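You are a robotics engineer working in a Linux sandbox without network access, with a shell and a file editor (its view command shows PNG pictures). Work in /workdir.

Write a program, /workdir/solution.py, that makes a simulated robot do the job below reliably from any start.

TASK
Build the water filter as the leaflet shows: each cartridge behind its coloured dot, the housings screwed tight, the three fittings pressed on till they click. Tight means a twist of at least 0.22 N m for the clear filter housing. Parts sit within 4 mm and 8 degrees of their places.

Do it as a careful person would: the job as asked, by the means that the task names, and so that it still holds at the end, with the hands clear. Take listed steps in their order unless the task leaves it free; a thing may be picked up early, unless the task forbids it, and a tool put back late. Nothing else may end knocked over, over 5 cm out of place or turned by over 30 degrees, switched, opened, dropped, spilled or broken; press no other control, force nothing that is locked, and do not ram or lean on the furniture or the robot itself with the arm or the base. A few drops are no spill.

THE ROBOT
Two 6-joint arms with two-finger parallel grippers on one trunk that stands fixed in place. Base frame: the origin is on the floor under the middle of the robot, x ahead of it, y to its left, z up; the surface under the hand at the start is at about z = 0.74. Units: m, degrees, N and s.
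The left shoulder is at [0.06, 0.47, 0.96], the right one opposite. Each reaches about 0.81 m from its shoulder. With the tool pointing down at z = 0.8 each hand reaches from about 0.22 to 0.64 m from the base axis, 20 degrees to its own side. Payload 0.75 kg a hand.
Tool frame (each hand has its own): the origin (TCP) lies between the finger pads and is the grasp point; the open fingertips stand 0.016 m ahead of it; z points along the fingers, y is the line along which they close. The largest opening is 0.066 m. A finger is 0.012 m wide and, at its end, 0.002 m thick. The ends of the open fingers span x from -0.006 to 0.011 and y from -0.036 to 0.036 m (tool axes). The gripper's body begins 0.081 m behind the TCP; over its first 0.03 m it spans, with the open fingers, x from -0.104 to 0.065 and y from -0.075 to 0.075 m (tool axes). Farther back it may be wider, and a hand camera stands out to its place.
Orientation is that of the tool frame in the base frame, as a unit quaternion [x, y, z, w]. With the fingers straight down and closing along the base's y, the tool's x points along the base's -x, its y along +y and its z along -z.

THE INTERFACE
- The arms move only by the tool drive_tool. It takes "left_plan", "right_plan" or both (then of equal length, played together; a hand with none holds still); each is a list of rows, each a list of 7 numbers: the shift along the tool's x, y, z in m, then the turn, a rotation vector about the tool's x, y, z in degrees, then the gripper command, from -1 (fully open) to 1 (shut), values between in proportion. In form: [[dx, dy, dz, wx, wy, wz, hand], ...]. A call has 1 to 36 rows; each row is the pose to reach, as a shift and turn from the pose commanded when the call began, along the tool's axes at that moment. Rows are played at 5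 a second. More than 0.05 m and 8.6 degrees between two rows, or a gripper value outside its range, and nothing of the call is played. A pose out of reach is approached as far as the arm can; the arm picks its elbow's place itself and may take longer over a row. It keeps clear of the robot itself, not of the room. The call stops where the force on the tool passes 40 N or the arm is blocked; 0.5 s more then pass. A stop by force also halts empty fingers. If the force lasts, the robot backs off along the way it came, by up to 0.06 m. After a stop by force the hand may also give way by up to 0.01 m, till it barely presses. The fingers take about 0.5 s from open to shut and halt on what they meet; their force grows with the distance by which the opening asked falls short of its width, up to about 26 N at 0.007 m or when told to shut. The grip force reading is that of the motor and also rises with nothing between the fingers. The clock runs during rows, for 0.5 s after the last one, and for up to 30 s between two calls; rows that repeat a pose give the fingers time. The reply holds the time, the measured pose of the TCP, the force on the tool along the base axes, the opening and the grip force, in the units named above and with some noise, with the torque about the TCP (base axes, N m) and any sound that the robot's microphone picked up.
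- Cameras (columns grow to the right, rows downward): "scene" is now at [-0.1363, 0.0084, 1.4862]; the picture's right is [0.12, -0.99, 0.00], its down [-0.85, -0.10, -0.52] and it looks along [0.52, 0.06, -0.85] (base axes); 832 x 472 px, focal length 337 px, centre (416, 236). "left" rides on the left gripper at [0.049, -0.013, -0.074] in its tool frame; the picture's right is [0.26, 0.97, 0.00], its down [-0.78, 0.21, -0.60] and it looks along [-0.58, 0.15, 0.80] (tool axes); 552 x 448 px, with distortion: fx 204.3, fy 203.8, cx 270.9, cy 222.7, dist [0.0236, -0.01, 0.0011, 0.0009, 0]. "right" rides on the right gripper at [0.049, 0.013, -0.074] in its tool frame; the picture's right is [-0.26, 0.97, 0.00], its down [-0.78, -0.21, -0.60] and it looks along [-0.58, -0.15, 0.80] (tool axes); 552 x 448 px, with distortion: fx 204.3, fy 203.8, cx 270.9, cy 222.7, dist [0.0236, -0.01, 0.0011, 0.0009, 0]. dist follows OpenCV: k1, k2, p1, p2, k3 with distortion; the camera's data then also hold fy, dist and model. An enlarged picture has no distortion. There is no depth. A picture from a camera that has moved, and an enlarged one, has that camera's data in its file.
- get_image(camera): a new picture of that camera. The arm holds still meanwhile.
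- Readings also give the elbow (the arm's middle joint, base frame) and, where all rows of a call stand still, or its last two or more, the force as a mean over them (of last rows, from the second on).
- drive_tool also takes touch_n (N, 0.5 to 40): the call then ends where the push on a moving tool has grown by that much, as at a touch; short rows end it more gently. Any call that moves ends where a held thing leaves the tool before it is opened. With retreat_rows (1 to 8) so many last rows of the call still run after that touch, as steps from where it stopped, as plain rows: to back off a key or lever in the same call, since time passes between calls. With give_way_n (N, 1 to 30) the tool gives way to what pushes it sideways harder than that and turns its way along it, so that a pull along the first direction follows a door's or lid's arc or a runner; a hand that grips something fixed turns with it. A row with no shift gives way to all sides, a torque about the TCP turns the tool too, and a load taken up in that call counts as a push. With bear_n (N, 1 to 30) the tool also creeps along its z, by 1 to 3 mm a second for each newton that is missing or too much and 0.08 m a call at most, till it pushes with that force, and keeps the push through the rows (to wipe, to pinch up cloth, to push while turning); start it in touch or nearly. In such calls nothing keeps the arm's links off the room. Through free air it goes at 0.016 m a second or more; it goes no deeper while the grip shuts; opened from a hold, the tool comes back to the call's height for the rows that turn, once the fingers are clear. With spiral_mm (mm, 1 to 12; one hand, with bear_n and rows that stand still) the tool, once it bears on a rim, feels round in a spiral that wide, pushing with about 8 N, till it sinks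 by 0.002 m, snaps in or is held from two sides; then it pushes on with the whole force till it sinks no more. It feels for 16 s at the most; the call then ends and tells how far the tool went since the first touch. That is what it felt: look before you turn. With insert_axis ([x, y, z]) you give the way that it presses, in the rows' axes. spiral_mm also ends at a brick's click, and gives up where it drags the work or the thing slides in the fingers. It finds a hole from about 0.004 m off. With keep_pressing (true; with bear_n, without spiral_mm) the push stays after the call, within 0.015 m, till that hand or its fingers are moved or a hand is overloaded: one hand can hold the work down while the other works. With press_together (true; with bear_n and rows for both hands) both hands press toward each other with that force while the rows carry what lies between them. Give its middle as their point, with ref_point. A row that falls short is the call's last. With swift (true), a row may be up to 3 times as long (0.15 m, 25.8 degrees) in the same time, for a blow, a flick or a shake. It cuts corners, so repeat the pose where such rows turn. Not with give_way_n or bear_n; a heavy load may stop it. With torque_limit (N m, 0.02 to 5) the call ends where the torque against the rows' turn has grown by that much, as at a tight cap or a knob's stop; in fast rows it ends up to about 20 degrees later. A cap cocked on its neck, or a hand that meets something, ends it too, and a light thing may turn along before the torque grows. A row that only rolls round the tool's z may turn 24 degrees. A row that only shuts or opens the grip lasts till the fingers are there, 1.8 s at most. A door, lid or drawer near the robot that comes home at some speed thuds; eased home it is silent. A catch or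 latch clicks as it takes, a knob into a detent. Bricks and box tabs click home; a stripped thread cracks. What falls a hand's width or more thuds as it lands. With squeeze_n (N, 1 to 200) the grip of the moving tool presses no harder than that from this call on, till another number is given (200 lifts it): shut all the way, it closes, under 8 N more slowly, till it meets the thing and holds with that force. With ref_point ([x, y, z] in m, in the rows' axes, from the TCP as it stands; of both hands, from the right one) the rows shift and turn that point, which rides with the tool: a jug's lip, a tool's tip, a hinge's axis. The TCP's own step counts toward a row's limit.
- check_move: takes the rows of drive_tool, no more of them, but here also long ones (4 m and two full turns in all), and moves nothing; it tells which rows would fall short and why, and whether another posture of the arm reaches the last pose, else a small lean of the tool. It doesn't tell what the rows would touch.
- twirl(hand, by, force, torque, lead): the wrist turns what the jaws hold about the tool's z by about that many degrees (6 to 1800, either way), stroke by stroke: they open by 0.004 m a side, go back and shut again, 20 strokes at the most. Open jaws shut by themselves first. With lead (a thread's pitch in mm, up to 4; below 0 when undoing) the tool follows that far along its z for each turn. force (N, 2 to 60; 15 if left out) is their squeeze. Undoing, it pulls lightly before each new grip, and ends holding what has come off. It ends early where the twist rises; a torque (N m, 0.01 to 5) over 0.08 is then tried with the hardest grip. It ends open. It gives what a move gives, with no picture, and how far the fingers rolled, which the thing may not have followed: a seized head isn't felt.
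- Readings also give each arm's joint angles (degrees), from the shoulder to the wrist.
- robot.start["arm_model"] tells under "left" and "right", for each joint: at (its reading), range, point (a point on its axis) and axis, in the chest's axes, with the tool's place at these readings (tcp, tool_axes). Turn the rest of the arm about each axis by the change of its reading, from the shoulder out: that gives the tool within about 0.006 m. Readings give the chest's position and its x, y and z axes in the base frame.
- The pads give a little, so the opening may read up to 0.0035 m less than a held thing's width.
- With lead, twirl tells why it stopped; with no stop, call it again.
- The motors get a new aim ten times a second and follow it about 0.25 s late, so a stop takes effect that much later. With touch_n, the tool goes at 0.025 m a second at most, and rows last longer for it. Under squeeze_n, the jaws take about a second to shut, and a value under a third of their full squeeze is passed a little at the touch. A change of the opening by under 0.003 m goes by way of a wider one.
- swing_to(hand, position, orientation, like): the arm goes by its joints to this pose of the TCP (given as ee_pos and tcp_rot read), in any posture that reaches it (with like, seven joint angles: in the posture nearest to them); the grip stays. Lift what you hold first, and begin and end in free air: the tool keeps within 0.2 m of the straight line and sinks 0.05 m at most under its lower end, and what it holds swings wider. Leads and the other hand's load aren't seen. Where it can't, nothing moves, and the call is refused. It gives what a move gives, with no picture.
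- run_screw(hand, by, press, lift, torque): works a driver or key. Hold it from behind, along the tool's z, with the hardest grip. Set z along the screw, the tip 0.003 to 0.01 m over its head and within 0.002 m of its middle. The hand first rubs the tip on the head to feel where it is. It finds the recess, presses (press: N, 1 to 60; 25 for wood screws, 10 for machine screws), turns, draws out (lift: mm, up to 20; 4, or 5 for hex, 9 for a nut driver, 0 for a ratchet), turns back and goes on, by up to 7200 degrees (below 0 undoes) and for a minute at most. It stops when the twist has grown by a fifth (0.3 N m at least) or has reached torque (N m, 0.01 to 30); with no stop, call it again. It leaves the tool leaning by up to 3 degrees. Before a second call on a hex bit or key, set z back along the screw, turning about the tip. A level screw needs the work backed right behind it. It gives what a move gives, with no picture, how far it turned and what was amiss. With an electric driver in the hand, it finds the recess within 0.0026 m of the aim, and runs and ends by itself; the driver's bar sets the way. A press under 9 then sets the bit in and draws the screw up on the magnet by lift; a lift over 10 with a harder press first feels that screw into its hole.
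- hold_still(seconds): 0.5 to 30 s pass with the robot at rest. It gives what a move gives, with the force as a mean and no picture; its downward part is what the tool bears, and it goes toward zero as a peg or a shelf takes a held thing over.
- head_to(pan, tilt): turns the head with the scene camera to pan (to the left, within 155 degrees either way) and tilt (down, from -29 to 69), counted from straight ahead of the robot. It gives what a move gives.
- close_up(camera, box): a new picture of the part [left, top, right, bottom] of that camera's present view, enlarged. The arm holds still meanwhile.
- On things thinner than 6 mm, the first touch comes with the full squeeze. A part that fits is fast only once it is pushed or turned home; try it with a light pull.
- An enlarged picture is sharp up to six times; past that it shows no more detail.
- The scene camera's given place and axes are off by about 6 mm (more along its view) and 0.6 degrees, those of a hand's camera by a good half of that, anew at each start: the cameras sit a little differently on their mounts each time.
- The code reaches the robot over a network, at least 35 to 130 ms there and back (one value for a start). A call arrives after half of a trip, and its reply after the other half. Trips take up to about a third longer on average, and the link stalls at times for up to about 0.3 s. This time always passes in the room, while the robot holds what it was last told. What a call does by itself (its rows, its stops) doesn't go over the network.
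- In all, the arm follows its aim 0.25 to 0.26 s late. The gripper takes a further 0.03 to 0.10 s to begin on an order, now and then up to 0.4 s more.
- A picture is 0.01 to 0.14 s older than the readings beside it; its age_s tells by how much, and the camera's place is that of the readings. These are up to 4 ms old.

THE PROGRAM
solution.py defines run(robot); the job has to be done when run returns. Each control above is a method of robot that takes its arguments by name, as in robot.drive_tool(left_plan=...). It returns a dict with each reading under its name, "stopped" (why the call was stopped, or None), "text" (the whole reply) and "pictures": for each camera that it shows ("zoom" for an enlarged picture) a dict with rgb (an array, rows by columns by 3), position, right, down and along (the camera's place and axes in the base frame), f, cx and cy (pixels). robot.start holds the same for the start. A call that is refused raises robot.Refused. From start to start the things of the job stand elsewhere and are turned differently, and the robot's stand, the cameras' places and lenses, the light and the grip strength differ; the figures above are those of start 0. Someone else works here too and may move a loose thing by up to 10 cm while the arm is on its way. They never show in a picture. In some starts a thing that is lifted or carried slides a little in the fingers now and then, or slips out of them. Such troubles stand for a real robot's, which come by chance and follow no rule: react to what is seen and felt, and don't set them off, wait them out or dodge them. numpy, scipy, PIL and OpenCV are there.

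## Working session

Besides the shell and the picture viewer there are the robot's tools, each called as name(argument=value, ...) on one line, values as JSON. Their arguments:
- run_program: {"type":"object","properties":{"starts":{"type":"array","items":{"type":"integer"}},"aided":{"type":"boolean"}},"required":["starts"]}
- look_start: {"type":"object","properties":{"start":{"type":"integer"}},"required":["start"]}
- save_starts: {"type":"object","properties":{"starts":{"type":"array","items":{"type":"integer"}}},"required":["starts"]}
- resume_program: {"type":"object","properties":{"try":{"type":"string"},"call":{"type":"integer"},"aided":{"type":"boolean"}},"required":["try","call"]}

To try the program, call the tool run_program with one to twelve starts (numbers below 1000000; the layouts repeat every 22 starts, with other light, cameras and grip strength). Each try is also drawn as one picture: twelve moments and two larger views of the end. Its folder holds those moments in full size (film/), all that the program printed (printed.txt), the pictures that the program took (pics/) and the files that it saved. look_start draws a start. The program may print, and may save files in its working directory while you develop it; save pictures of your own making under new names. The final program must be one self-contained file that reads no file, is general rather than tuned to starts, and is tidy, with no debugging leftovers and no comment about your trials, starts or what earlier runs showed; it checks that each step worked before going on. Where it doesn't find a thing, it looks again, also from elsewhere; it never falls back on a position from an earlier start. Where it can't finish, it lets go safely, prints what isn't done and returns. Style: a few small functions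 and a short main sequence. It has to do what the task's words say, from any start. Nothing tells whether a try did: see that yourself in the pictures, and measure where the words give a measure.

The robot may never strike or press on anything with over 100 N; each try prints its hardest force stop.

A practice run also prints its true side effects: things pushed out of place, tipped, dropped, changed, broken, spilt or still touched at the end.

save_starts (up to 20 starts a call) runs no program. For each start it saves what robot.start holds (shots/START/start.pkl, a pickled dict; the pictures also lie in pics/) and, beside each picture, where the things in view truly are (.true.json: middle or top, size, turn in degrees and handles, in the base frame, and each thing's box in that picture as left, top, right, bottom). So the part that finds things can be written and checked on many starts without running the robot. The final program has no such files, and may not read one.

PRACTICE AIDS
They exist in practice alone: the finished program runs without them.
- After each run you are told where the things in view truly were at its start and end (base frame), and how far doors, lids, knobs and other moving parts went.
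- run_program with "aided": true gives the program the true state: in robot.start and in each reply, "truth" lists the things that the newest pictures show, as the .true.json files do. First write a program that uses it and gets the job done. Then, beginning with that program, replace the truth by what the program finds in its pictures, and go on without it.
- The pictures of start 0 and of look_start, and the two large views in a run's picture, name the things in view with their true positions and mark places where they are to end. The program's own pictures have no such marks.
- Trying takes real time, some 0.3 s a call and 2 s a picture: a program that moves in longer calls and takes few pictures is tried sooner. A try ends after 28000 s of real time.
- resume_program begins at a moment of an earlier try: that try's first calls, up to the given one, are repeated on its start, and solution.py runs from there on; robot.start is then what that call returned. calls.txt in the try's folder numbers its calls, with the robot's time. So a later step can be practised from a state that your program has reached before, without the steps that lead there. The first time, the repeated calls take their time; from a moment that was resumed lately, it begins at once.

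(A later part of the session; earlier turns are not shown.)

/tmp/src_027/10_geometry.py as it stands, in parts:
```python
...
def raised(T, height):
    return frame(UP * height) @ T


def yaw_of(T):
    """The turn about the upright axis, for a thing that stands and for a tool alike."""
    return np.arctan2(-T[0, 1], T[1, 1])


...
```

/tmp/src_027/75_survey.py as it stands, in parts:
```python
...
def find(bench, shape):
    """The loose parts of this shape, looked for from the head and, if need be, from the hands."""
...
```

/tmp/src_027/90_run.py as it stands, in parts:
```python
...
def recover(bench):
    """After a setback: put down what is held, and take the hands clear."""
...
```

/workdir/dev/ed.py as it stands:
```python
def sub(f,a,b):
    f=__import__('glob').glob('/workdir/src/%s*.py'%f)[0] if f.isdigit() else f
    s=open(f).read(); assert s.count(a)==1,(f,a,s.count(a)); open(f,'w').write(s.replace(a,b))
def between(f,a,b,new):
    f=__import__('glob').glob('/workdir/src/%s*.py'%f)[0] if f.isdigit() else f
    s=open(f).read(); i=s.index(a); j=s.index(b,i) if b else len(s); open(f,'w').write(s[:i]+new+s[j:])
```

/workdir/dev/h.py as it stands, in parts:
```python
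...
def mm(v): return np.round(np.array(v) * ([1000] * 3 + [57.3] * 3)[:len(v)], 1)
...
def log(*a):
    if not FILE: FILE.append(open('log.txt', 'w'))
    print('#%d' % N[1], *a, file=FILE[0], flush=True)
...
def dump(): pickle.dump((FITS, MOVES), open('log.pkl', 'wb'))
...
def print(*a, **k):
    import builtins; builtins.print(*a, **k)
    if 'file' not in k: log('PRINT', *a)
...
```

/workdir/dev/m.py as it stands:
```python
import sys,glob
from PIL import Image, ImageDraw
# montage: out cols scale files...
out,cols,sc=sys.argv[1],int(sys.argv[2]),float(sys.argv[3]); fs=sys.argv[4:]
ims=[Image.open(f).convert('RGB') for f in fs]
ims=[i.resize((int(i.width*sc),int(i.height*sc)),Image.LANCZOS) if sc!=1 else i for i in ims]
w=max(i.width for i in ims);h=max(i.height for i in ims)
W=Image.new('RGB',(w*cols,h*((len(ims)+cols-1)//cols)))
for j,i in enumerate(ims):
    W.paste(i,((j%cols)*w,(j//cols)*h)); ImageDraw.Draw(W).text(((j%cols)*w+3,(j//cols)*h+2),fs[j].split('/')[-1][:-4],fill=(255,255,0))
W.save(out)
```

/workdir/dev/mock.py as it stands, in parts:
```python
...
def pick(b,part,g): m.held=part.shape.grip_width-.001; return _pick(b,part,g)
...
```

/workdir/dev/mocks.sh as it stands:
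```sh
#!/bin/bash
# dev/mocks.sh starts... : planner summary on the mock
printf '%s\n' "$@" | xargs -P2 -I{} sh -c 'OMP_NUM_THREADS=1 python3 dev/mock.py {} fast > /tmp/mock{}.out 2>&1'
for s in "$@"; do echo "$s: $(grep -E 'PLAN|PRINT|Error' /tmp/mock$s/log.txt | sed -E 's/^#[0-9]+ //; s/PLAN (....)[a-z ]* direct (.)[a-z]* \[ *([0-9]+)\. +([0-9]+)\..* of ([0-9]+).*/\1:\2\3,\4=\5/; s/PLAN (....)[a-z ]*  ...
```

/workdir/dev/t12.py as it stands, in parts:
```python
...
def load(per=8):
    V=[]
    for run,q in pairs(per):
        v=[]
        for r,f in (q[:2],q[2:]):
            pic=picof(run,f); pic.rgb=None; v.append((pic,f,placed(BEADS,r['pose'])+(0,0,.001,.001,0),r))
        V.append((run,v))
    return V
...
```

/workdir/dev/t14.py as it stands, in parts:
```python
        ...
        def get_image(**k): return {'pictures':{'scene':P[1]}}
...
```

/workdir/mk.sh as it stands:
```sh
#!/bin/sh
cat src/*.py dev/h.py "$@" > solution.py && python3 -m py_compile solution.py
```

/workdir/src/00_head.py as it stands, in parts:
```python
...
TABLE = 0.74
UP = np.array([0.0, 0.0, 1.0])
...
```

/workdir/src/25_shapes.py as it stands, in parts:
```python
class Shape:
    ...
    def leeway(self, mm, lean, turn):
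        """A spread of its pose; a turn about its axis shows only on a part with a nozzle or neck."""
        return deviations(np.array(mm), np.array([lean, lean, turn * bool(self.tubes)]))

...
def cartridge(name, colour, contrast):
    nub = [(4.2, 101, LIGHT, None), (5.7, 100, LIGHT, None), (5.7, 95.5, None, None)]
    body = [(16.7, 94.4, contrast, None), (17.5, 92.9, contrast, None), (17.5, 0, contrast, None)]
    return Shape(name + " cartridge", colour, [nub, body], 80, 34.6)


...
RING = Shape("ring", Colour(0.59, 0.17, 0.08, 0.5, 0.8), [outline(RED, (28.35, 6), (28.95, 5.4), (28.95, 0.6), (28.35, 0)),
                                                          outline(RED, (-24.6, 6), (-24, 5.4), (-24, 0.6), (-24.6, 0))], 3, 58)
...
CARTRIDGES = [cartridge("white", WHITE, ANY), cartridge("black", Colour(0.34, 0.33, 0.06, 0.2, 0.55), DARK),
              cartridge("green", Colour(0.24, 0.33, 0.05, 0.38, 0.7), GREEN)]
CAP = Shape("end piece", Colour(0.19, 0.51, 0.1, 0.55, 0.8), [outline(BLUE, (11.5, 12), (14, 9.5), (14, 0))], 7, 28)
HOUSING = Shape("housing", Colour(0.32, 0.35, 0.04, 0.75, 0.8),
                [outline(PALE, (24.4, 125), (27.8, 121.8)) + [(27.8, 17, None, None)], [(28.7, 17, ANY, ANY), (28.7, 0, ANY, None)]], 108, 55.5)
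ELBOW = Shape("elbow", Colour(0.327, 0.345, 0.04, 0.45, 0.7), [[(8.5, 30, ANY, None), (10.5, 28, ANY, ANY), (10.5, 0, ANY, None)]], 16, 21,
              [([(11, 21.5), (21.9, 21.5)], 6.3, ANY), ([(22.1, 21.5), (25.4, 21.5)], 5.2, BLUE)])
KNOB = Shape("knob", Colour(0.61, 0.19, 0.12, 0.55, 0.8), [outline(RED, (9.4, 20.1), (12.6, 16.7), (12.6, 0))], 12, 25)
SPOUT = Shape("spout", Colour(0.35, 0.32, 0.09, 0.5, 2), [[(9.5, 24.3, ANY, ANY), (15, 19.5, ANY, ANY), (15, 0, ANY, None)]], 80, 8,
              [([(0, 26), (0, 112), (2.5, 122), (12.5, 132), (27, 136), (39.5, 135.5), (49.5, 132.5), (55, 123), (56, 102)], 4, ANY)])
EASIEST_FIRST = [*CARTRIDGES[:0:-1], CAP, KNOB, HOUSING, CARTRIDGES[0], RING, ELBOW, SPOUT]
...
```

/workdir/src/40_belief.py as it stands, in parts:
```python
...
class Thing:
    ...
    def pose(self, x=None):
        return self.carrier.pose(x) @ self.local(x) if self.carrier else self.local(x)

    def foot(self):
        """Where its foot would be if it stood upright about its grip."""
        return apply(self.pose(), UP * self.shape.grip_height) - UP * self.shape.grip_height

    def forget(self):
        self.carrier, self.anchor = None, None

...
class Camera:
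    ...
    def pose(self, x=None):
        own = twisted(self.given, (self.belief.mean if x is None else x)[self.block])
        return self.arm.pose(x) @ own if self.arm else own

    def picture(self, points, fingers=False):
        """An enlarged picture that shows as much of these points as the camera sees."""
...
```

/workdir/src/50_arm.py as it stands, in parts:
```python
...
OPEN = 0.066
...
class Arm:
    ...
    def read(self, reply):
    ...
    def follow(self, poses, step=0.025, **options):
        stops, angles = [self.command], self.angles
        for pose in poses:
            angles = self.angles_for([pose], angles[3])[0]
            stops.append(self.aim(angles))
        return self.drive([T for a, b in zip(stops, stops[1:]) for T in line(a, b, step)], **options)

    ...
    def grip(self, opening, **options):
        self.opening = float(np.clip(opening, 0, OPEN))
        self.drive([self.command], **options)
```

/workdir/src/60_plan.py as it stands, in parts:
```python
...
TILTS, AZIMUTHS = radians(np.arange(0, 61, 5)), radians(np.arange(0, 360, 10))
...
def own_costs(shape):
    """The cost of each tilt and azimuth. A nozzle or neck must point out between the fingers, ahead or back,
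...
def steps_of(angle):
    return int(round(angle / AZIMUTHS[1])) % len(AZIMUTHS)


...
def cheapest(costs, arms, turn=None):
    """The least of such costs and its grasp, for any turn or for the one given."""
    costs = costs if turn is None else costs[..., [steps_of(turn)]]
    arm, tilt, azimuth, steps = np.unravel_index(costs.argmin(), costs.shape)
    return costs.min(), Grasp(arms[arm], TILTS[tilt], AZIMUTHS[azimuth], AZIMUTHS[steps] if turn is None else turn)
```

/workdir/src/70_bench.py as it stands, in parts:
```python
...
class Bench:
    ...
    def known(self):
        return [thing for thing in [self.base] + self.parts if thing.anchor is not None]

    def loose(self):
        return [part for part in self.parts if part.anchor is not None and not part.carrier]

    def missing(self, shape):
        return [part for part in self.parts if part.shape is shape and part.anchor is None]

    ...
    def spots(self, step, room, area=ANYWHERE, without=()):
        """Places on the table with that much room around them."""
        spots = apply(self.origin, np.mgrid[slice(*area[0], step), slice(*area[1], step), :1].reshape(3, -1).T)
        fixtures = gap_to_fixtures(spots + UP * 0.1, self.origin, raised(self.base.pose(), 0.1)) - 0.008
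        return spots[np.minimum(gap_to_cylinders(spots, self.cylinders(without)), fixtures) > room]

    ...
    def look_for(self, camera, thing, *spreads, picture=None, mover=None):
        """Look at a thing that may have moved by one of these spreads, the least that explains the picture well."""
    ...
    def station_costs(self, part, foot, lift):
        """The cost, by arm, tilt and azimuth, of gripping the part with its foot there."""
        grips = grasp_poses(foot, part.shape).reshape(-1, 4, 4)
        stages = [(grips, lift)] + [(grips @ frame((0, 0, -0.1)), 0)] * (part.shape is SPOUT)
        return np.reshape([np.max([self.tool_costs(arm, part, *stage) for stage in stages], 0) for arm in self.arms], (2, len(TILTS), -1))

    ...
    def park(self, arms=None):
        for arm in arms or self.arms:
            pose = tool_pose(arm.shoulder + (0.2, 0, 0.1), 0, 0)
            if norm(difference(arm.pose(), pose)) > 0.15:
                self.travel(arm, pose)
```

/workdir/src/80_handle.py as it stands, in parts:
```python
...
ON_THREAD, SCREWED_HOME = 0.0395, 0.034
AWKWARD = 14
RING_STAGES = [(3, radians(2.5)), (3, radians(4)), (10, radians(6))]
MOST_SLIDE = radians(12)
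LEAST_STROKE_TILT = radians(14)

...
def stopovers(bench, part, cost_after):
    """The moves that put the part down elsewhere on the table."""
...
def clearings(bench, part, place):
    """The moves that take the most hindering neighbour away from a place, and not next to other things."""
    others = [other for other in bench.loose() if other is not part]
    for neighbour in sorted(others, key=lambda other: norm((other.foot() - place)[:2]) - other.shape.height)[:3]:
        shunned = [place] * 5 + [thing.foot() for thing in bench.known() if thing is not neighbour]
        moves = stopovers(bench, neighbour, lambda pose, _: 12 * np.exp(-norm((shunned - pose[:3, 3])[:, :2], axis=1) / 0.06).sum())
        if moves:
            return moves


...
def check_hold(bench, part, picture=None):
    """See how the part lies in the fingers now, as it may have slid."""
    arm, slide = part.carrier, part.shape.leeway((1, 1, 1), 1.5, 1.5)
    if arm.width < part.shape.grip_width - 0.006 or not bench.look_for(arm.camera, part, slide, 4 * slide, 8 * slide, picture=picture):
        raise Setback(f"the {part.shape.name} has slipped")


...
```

```bash
cd /workdir && L(){ awk -F'[# ]' -v a=$2 -v b=$3 '$2>=a && $2<=b' runs/027_start$1/log.txt | cut -c1-200; echo; }; L 3 318 352; L 3 400 420; L 14 88 106; L 19 95 112; L 17 1095 1118;  L 17 1290 1315
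```

```text
#318   bear 3 foot in base [ 22.6   0.1 148. ] tool yaw 32 slid [-0.  -0.1  0.1 -0.2 -0.4 -0.1]
#319   sunk [ 24.    0.7 137.6] [-2.9 -1.4  2.9] 0.0268
#321   sits [ 2.6  2.8  0.   1.4 -1.1 -0. ]
#322   fit95 right base OK q0.42 n507 chi0.8 [-0.1  0.1 -0.6 -0.1 -0.1  0.2]
#323   fit96 right end piece OK q0.62 n147 chi1.7 [ 0.9  0.4 -1.4 -0.3  0.4 -0. ]
#323   sits [ 0.4  0.2 -1.1 -0.2  0.2 -0. ]
#324   truth [('water', 0.579, -0.135, 0.767, -92.0, 0), ('blue ', 0.602, -0.136, 0.884, -99.0, 0)]
#324 STEP 7 install end piece real 1328 s
#328   judge end piece 0.31 [541.5  35.7] -0 f756
#328 PLAN end piece direct right [45. 20. 20.] [540.7  35.6 740. ] pick cost 6.0 of 11.7
#332   fit97 right end piece OK q0.58 n122 chi0.7 [ 0.5 -1.3 -0.7 -0.1 -0.1 -0. ]
#334   fit98 right end piece OK q0.50 n161 chi0.8 [ 0.7  0.   0.   0.1  0.3 -0. ]
#346 PRINT setback: the hand does not get where it should
#352   fit99 scene base OK q0.39 n733 chi1.0 [-0.3 -2.5  0.1  0.1 -0.   1.1]

#400   fit114 left end piece OK q0.72 n93 chi0.8 [ 0.7 -0.2 -0.4  0.2 -0.2 -0. ]
#402   bear 2 foot in base [-198.9   77.1    3.6] tool yaw -59 slid [ 0.6 -0.2 -0.4  0.2 -0.2 -0. ]
#403   sunk [-198.9   75.7   -1.3] [-1.6  1.4  2.9] 0.0265
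#409   judge end piece 0.32 [387.1 -55. ] -30 f756
#409 FORGET end piece [386.8 -53.3 740. ]
#409   judge knob 0.32 [ 399.6 -169.7] -0 f756
#409   judge end piece 0.04 [386.8 -48.9] 0 f756
#409   judge end piece 0.04 [379.7 -54.4] 0 f756
#409   judge end piece 0.13 [394.8 -55.7] -0 f756
#410   judge end piece 0.41 [386.4 -55.2] -0 f1915
#410 PLAN end piece direct right [ 15.  50. 340.] [386.4 -55.2 740. ] pick cost 1.0 of 4.7
#414   fit115 right end piece BAD q0.02 n135 chi1.0 [ 4.8  0.6  0.3  0.  -0.   0. ]
#414   fit116 right end piece BAD q0.02 n135 chi0.7 [ 5.5  0.3  0.3  0.  -0.   0. ]
#414 FORGET end piece [386.4 -55.2 740. ]
#414 PRINT setback: the end piece is not where it was
#420   fit117 scene base OK q0.41 n727 chi0.6 [-1.  -0.8  0.2 -0.  -0.  -0.1]

#89   sits [-0.7 -3.   2.5 -0.2  0.4  0. ]
#90   fit23 left base OK q0.48 n208 chi1.6 [ 1.2 -0.5 -0.7 -0.   0.   0.2]
#91   fit24 left ring OK q0.65 n174 chi1.6 [-0.2  0.2 -1.5 -0.2  0.5  0. ]
#91   sits [-0.1  0.2 -1.3 -0.2  0.5 -0. ]
#92   truth [('water', 0.497, 0.05, 0.767, -91.0, 0), ('orang', 0.518, 0.049, 0.771, 18.0, 0)]
#92 STEP 1 install ring real 300 s
#96 PLAN ring direct left [  0. 330. 300.] [331.  229.7 740. ] pick cost 1.5 of 4.1
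#100   fit25 left ring OK q0.66 n308 chi1.8 [-1.7  8.9 -0.  -0.   0.2  0.1]
#102   fit26 left ring BAD q0.03 n329 chi1.3 [ 0.1 -2.8  0.1  0.   0.  -0. ]
#102   fit27 left ring BAD q0.03 n329 chi0.5 [ 0.1 -2.8  0.1  0.   0.   0. ]
#102 FORGET ring [330.4 236.1 740. ]
#102 PRINT setback: the ring is not where it was
#106   fit28 scene base OK q0.53 n506 chi0.6 [ 0.1 -0.1 -0.1  0.  -0.1 -0. ]

#95   judge knob 0.29 [373.3 -93. ] 0 f706
#95 PLAN ring direct left [ 20.  40. 290.] [325.5 104.2 740. ] pick cost 1.8 of 5.1
#99   fit25 left ring OK q0.66 n306 chi0.5 [ 0.4 -0.1  0.7  0.2  0.1  0. ]
#101   fit26 left ring OK q0.66 n351 chi0.4 [ 0.2  0.2 -0.2  0.1 -0.   0. ]
#108   fit27 left ring OK q0.61 n364 chi4.1 [ 0.5 -1.7  2.9  0.5  0.9  0. ]
#109 in hand [ 3.4  0.1 12.3] 0.0001
#110     drive_tool ['stopped in row 1 (left hand): the held thing left the tool C=M']
#110 PRINT setback: the part has slipped out of the fingers
#110 FORGET ring [328.3 101.3 771.7]

#1095   fit244 right housing OK q0.54 n139 chi0.4 [-0.1  0.3  0.3 -0.   0.1  0. ]
#1096 in hand [ 5.1 -0.2 11.8] 0.0539
#1098   carried housing foot at 183 sag 13
#1100   fit245 right housing OK q0.21 n142 chi1.5 [ 0.6 -1.2  0.5 -0.6  0.7 -0. ]
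#1100   fit246 right base OK q0.19 n184 chi1.1 [ 0.8 -1.2 -0.7  0.1 -0.  -0.2]
#1100   seen [ 20.9 -84.3 155. ] lean [2.  2.1]
#1104   fit247 right housing OK q0.19 n151 chi1.1 [ 0.7 -0.3  0.   0.2  1.3  0. ]
#1104   fit248 right base OK q0.31 n165 chi1.0 [ 0.1  1.4 -0.5 -0.   0.1  0.1]
#1104   seen [ 23.2 -83.   71.1] lean [-0.2 -1.2]
#1116 PRINT setback: the hand does not get where it should
#1118   carried housing foot at 175 sag 24

#1294   judge elbow 0.29 [495.2 -23. ] 69 f780
#1294 PLAN spout RELAY [ 410.7 -217.1  740. ] right [ 0. 30.  0.] [ 411.4 -216.5  740. ] pick cost 0.2 of 3.6
#1298   fit282 right spout OK q0.30 n268 chi0.7 [-0.2  0.  -0.8  0.1 -0.  -0.2]
#1300   fit283 right spout OK q0.32 n226 chi0.8 [ 1.4 -0.2 -0.4 -0.1  0.1  0.6]
#1303   fit284 right spout OK q0.31 n124 chi0.9 [ 0.3  0.2 -0.8  0.2  0.   0.4]
#1304 in hand [ 3.2 -0.9 12. ] 0.0065
#1306   carried spout foot at 64 sag 5
#1308   fit285 right spout BAD q0.18 n124 chi0.4 [-0.3 -0.  -0.1 -0.  -0.  -0.6]
#1308   fit286 right spout BAD q0.17 n162 chi2.9 [ -6.9   0.1  -1.4  -0.1 -14.6   1.2]
#1308   fit287 right spout BAD q0.17 n166 chi1.6 [ -6.5   0.3  -7.6   0.7 -14.9   3.4]
#1308 PRINT setback: the spout has slipped
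#1310   carried spout foot at 67 sag 3
#1312   fit288 right spout BAD q0.16 n159 chi1.5 [ -7.8  -0.4  -1.9   0.3 -16.8   3.3]
#1312   fit289 right spout BAD q0.15 n160 chi1.4 [ -7.7  -0.5  -3.7   0.3 -16.7   3.6]
#1312   fit290 right spout BAD q0.17 n162 chi1.2 [ -6.2  -0.3  -8.5   0.9 -15.7   0.8]
#1312 PRINT setback: the spout has slipped
#1314   carried spout foot at 67 sag 2
```

```bash
cd /workdir && ls runs/027_start3/film; sed -n 336,350p runs/027_start3/calls.txt; python3 - <<'E'
import json
for t in json.load(open('/workdir/shots/3/pics/000_scene.true.json'))['things']: print(t['name'],t['centre'],t['size'],t['yaw'])
E
awk -F'[# ]' '$2>=352 && $2<=400' runs/027_start3/log.txt | cut -c1-200; ls runs/027_start3/pics | awk -F_ '$1>325 && $1<365' | grep png | tr '\n' ' '
```

```text
00_0s.png
01_45s.png
02_94s.png
03_152s.png
04_245s.png
05_364s.png
06_518s.png
07_615s.png
08_759s.png
09_923s.png
10_1095s.png
11_1331s.png
336 571.8 s drive_tool
337 572.8 s drive_tool
338 573.9 s drive_tool
339 575.0 s drive_tool
340 576.0 s drive_tool
341 577.0 s drive_tool
342 578.1 s drive_tool
343 579.3 s drive_tool
344 580.4 s drive_tool
345 581.4 s drive_tool
346 582.4 s drive_tool
347 583.3 s drive_tool
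348 584.4 s drive_tool
349 586.8 s drive_tool
350 589.3 s swing_to
water filter base [0.579, -0.135, 0.767] [0.25, 0.12, 0.055] -92.0
orange sealing ring [0.394, 0.125, 0.743] [0.058, 0.058, 0.006] -18.0
white cartridge [0.609, 0.059, 0.79] [0.035, 0.035, 0.101] 94.0
blue end piece [0.537, 0.034, 0.746] [0.028, 0.028, 0.012] 101.0
orange sealing ring [0.446, 0.03, 0.743] [0.058, 0.058, 0.006] 17.0
black cartridge [0.5, 0.107, 0.79] [0.035, 0.035, 0.101] 95.0
orange sealing ring [0.399, -0.08, 0.743] [0.058, 0.058, 0.006] 100.0
green cartridge [0.639, 0.132, 0.79] [0.035, 0.035, 0.101] 41.0
blue end piece [0.463, -0.037, 0.746] [0.028, 0.028, 0.012] -83.0
clear filter housing [0.585, -0.311, 0.802] [0.057, 0.057, 0.125] 87.0
clear filter housing [0.617, -0.435, 0.802] [0.057, 0.057, 0.125] 110.0
clear filter housing [0.458, -0.246, 0.802] [0.057, 0.057, 0.125] 115.0
grey inlet elbow [0.361, 0.057, 0.755] [0.036, 0.021, 0.03] 157.0
red flow knob [0.395, -0.171, 0.75] [0.025, 0.025, 0.02] -67.0
swan neck spout [0.43, -0.354, 0.81] [0.075, 0.03, 0.14] 8.0
nylon wheel [0.475, -0.52, 0.745] [0.03, 0.029, 0.01] 90.0
#352   fit99 scene base OK q0.39 n733 chi1.0 [-0.3 -2.5  0.1  0.1 -0.   1.1]
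#353   judge end piece 0.28 [541.4  35.8] -0 f756
#353 PLAN end piece direct right [ 40.  60. 340.] [541.8  34.6 740. ] pick cost 6.0 of 11.3
#357   fit100 right end piece OK q0.71 n138 chi0.6 [-0.7  1.4 -0.1  0.1 -0.   0. ]
#360   fit101 right end piece OK q0.60 n161 chi1.0 [ 0.3  0.1 -0.  -0.3  0.2  0. ]
#364   fit102 right end piece OK q0.63 n123 chi1.5 [ 1.8  0.3  0.6  0.1 -0.   0. ]
#365 in hand [ 7.1 -1.1 14.4] 0.0267
#367   carried end piece foot at 169 sag 30
#369   fit103 right end piece OK q0.53 n39 chi0.3 [ 0.2  0.1 -0.1  0.2  0.2  0. ]
#369   fit104 right white cartridge OK q0.44 n93 chi0.6 [-0.4 -0.8  0.5 -0.   0.   0. ]
#369   fit105 right base OK q0.32 n162 chi1.9 [ 0.9  1.  -0.4 -0.1  0.2  0.1]
#369   seen [ 20.1  82.9 167.6] lean [-0.2 -0.5]
#371   fit106 right end piece OK q0.60 n106 chi0.4 [ 0.3  0.3 -0.   0.2 -0.5  0. ]
#371   fit107 right white cartridge OK q0.37 n95 chi0.5 [ 0.  -0.2  0.2  0.2 -0.   0. ]
#371   fit108 right base OK q0.37 n95 chi0.2 [-0.1 -0.1  0.1  0.  -0.   0. ]
#371   seen [ 21.8  83.6 164.2] lean [-1.4 -1. ]
#375   bear 3 foot in base [ 21.   83.2 147. ] tool yaw 41 slid [ 0.4  0.3 -0.1  0.4 -0.3  0. ]
#376   sunk [ 23.   83.2 138.2] [-3.1 -1.5  4.5] 0.0267
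#378   sits [ 1.2  1.5  0.2  0.6 -0.3 -0. ]
#379   fit109 right base OK q0.38 n162 chi1.1 [ 0.9  0.7 -0.8 -0.   0.   0.1]
#380   fit110 right end piece OK q0.59 n161 chi1.4 [-0.1  0.  -1.5 -0.5 -0.1  0.1]
#380   sits [-0.  -0.  -1.1 -0.4 -0.1  0. ]
#381   truth [('water', 0.579, -0.136, 0.767, -91.0, 0), ('blue ', 0.603, -0.054, 0.884, 80.0, 0), ('blue ', 0.601, -0.137, 0.884, -98.0, 0)]
#381 STEP 8 install end piece real 1580 s
#385 PLAN end piece RELAY [387.5 -53.8 740. ] left [ 20. 330. 330.] [567.1 136.4 740. ] pick cost 1.3 of 12.6
#389   fit111 left end piece OK q0.57 n116 chi0.6 [-0.7  0.8  0.7  0.  -0.1  0. ]
#391   fit112 left end piece OK q0.54 n145 chi1.1 [ 0.2  0.5  0.6 -0.2 -0.2  0. ]
#395   fit113 left end piece OK q0.66 n99 chi1.9 [ 1.8  2.3  0.3 -0.   0.2  0. ]
#396 in hand [ 1.7 -0.1 10.1] 0.0265
#398   carried end piece foot at 62 sag 10
#400   fit114 left end piece OK q0.72 n93 chi0.8 [ 0.7 -0.2 -0.4  0.2 -0.2 -0. ]
328_zoom.png 329_zoom.png 330_scene.png 334_zoom.png 338_zoom.png 341_zoom.png 346_zoom.png 352_zoom.png 354_zoom.png 364_zoom.png 
```

```bash
cd /workdir && d=runs/027_start17; e=runs/027_start9; grep -h BAD $e/log.txt | cut -c1-120; python3 dev/m.py /tmp/a.jpg 3 0.8 $d/fit284* $d/fit285* $d/fit287* $d/fit288* $d/fit245* $d/fit247*;  awk -F'[# ]' '$2>=1314' $d/log.txt | cut -c1-200 | grep -v judge
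```

```text
#748   fit184 right housing BAD q0.17 n164 chi2.6 [-0.8 -2.   0.1  1.4 -2.2 -0. ]
#1314   carried spout foot at 67 sag 2
#1316   fit291 right spout OK q0.32 n127 chi1.5 [-10.7   0.5 -14.   -0.    6.8   8.5]
#1318   bear 2 foot in base [-189.8 -174.5    8.9] tool yaw 12 slid [-10.7   0.5 -14.   -0.    6.8   8.5]
#1319   sunk [-189.4 -174.6    3.2] [0.3 0.3 1.4] 0.0065
#1326   fit292 scene base OK q0.30 n819 chi0.9 [-0.1 -1.4 -0.2 -0.1  0.  -0.3]
#1327 FORGET spout [ 411.7 -215.4  740. ]
#1328 PLAN spout RELAY [ 410.7 -217.1  740. ] right [ 0. 10. 20.] [ 401.3 -217.2  740. ] pick cost 0.2 of 3.6
#1332   fit293 right spout OK q0.29 n268 chi0.7 [ 1.9  0.9 -0.5  0.  -0.1 -3.1]
#1334   fit294 right spout OK q0.28 n224 chi0.9 [ 0.1 -0.  -0.5 -0.2  0.  -0.3]
#1337   fit295 right spout OK q0.29 n127 chi0.5 [ 0.6 -0.2  0.3 -0.1 -0.1 -0.4]
#1338 in hand [ 3.1 -0.3  9.7] 0.0069
#1340   carried spout foot at 64 sag 6
#1342   fit296 right spout OK q0.41 n127 chi1.0 [-0.8  0.5  0.3  0.  -0.4 -0.2]
#1343   bear 2 foot in base [-187.8 -175.7    5.6] tool yaw 37 slid [-0.8  0.4  0.3  0.  -0.4 -0.2]
#1344   sunk [-187.8 -175.8   -0.4] [-0.1  0.4  6.1] 0.0069
#1350 PLAN spout RELAY [ 410.7 -217.1  740. ] right [ 0. 30.  0.] [ 411.9 -217.1  740. ] pick cost 0.2 of 3.6
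#1351 PRINT call cap
#1351 END real 5171 s began 3236 cpu 455
```

View /tmp/a.jpg

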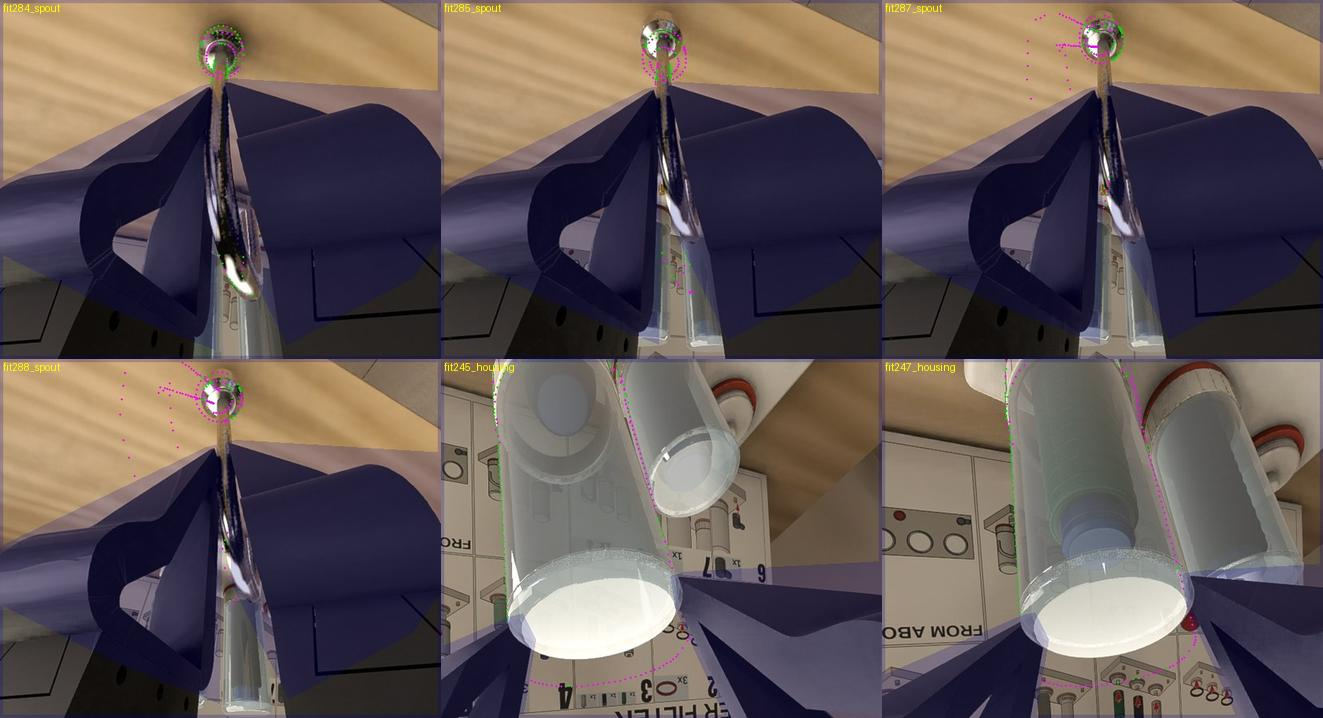

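```bash
cd /workdir && cat > /tmp/e.py <<'E'
exec(open('dev/ed.py').read())
sub('80','''    arm, slide = part.carrier, part.shape.leeway((1, 1, 1), 1.5, 1.5)
    if arm.width < part.shape.grip_width - 0.006 or not bench.look_for(arm.camera, part, slide, 4 * slide, 8 * slide, picture=picture):
''','''    arm, slides = part.carrier, [part.shape.leeway(*spread) for spread in SLIDES]
    if arm.width < part.shape.grip_width - 0.006 or not bench.look_for(arm.camera, part, *slides, picture=picture):
''')
sub('80','''MOST_SLIDE = radians(12)
''','''SLIDES = [((1, 1, 1), 1.5, 1.5), ((1.5, 1.5, 9), 2, 2), ((8, 8, 10), 12, 12)]
MOST_SLIDE = radians(12)
''')
between('80','''    others = [other for other in bench.loose() if other is not part]''','''        if moves:
            return moves''','''    def distance(spot):
        return norm((spot - place)[:2])

    others = [other for other in bench.loose() if other is not part and distance(other.foot()) < NEIGHBOURHOOD]
    for neighbour in sorted(others, key=lambda other: distance(other.foot()) - other.shape.height):
        shunned = [place] * 5 + [thing.foot() for thing in bench.known() if thing is not neighbour]
        moves = stopovers(bench, neighbour, lambda pose, _: 12 * np.exp(-norm((shunned - pose[:3, 3])[:, :2], axis=1) / 0.06).sum())
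        moves = [move for move in moves if distance(move.seat.at) > NEIGHBOURHOOD]
''')
sub('80','AWKWARD = 14\n','AWKWARD, NEIGHBOURHOOD = 14, 0.15\n')
sub('25','[nub, body], 80, 34.6','[nub, body], 72, 34.6')
E
python3 /tmp/e.py
cat > dev/e12.py <<'E'

def build(b):
    rnd = np.random.default_rng(int(b.base.pose()[0, 3] * 1e5)); OUT = []
    for sh in EASIEST_FIRST:
        try: find(b, sh)
        except Setback as e: print(e)
        if not any(b.missing(s) for s in EASIEST_FIRST): break
    for sh in [CAP, KNOB, ELBOW, CAP, SPOUT, CARTRIDGES[0], CAP, CARTRIDGES[1], HOUSING, CARTRIDGES[2], HOUSING, RING]:
        try:
            parts = [p for p in b.loose() if p.shape is sh]
            if not parts: continue
            p = parts[0]; c = b.station_costs(p, p.foot(), 0.05) + np.roll(own_costs(sh), steps_of(yaw_of(p.pose())), 1) + abs(TILTS - radians(rnd.uniform(10, 45)))[:, None] * 8
            cost, g = cheapest(c[..., None], b.arms)
            if not np.isfinite(cost): continue
            pick(b, p, g); at = p.foot(); h = rnd.uniform(0.07, 0.2)
            g.arm.follow([raised(g.arm.pose(), TABLE + h - at[2])]); g.arm.grip(min(OPEN, sh.grip_width + 0.006)); g.arm.grip(OPEN); p.forget(); b.park()
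            table = b.spots(0.05, 0); pic = b.head.picture(np.vstack([table, table + 0.1 * UP])); n0 = N[1]
            T = b.robot.get_image(camera='scene')['truth']; near = sorted([t for t in T if sh.name in t['name']], key=lambda t: norm(np.array(t['centre'][:2]) - at[:2]))
            log('DROP', sh.name, 'h%.0f' % (h * 1000), mm(at[:2]), [(t['centre'], t['yaw'], t['tilt'], t['foot_top_z']) for t in near[:1]])
            rec = dict(name=sh.name, truth=T, over=pic.rgb.astype(np.uint8), over_cam=(pic.focal, pic.centre), pose=b.head.pose(), white=b.head.white, base=b.base.pose(), origin=b.origin)
            if near:
                z = b.head.picture(np.array(near[0]['centre']) + np.r_[np.eye(3), -np.eye(3)] * max(near[0]['size']) * 0.6); rec.update(zoom=z.rgb.astype(np.uint8), zoom_cam=(z.focal, z.centre), thing=near[0])
            OUT.append(rec); pickle.dump(OUT, open('drops.pkl', 'wb'))
        except Setback as e:
            print('setback', e); recover(b)
E
./mk.sh dev/e12.py; sed -i 's/^for s in "\$@"/for s in "$@"/' dev/mocks.sh; timeout 500 python3 dev/mock.py 0 fast 2>&1 | tail -5; grep -E "DROP|PRINT" /tmp/mock0/log.txt | head
```

```text
    ~~~~~^^^^^^^
  File "solution.py", line 1605, in build
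    T = b.robot.get_image(camera='scene')['truth']; near = sorted([t for t in T if sh.name in t['name']], key=lambda t: norm(np.array(t['centre'][:2]) - at[:2]))
        ~~~~~~~~~~~~~~~~~~~~~~~~~~~~~~~~~^^^^^^^^^
KeyError: 'truth'
```

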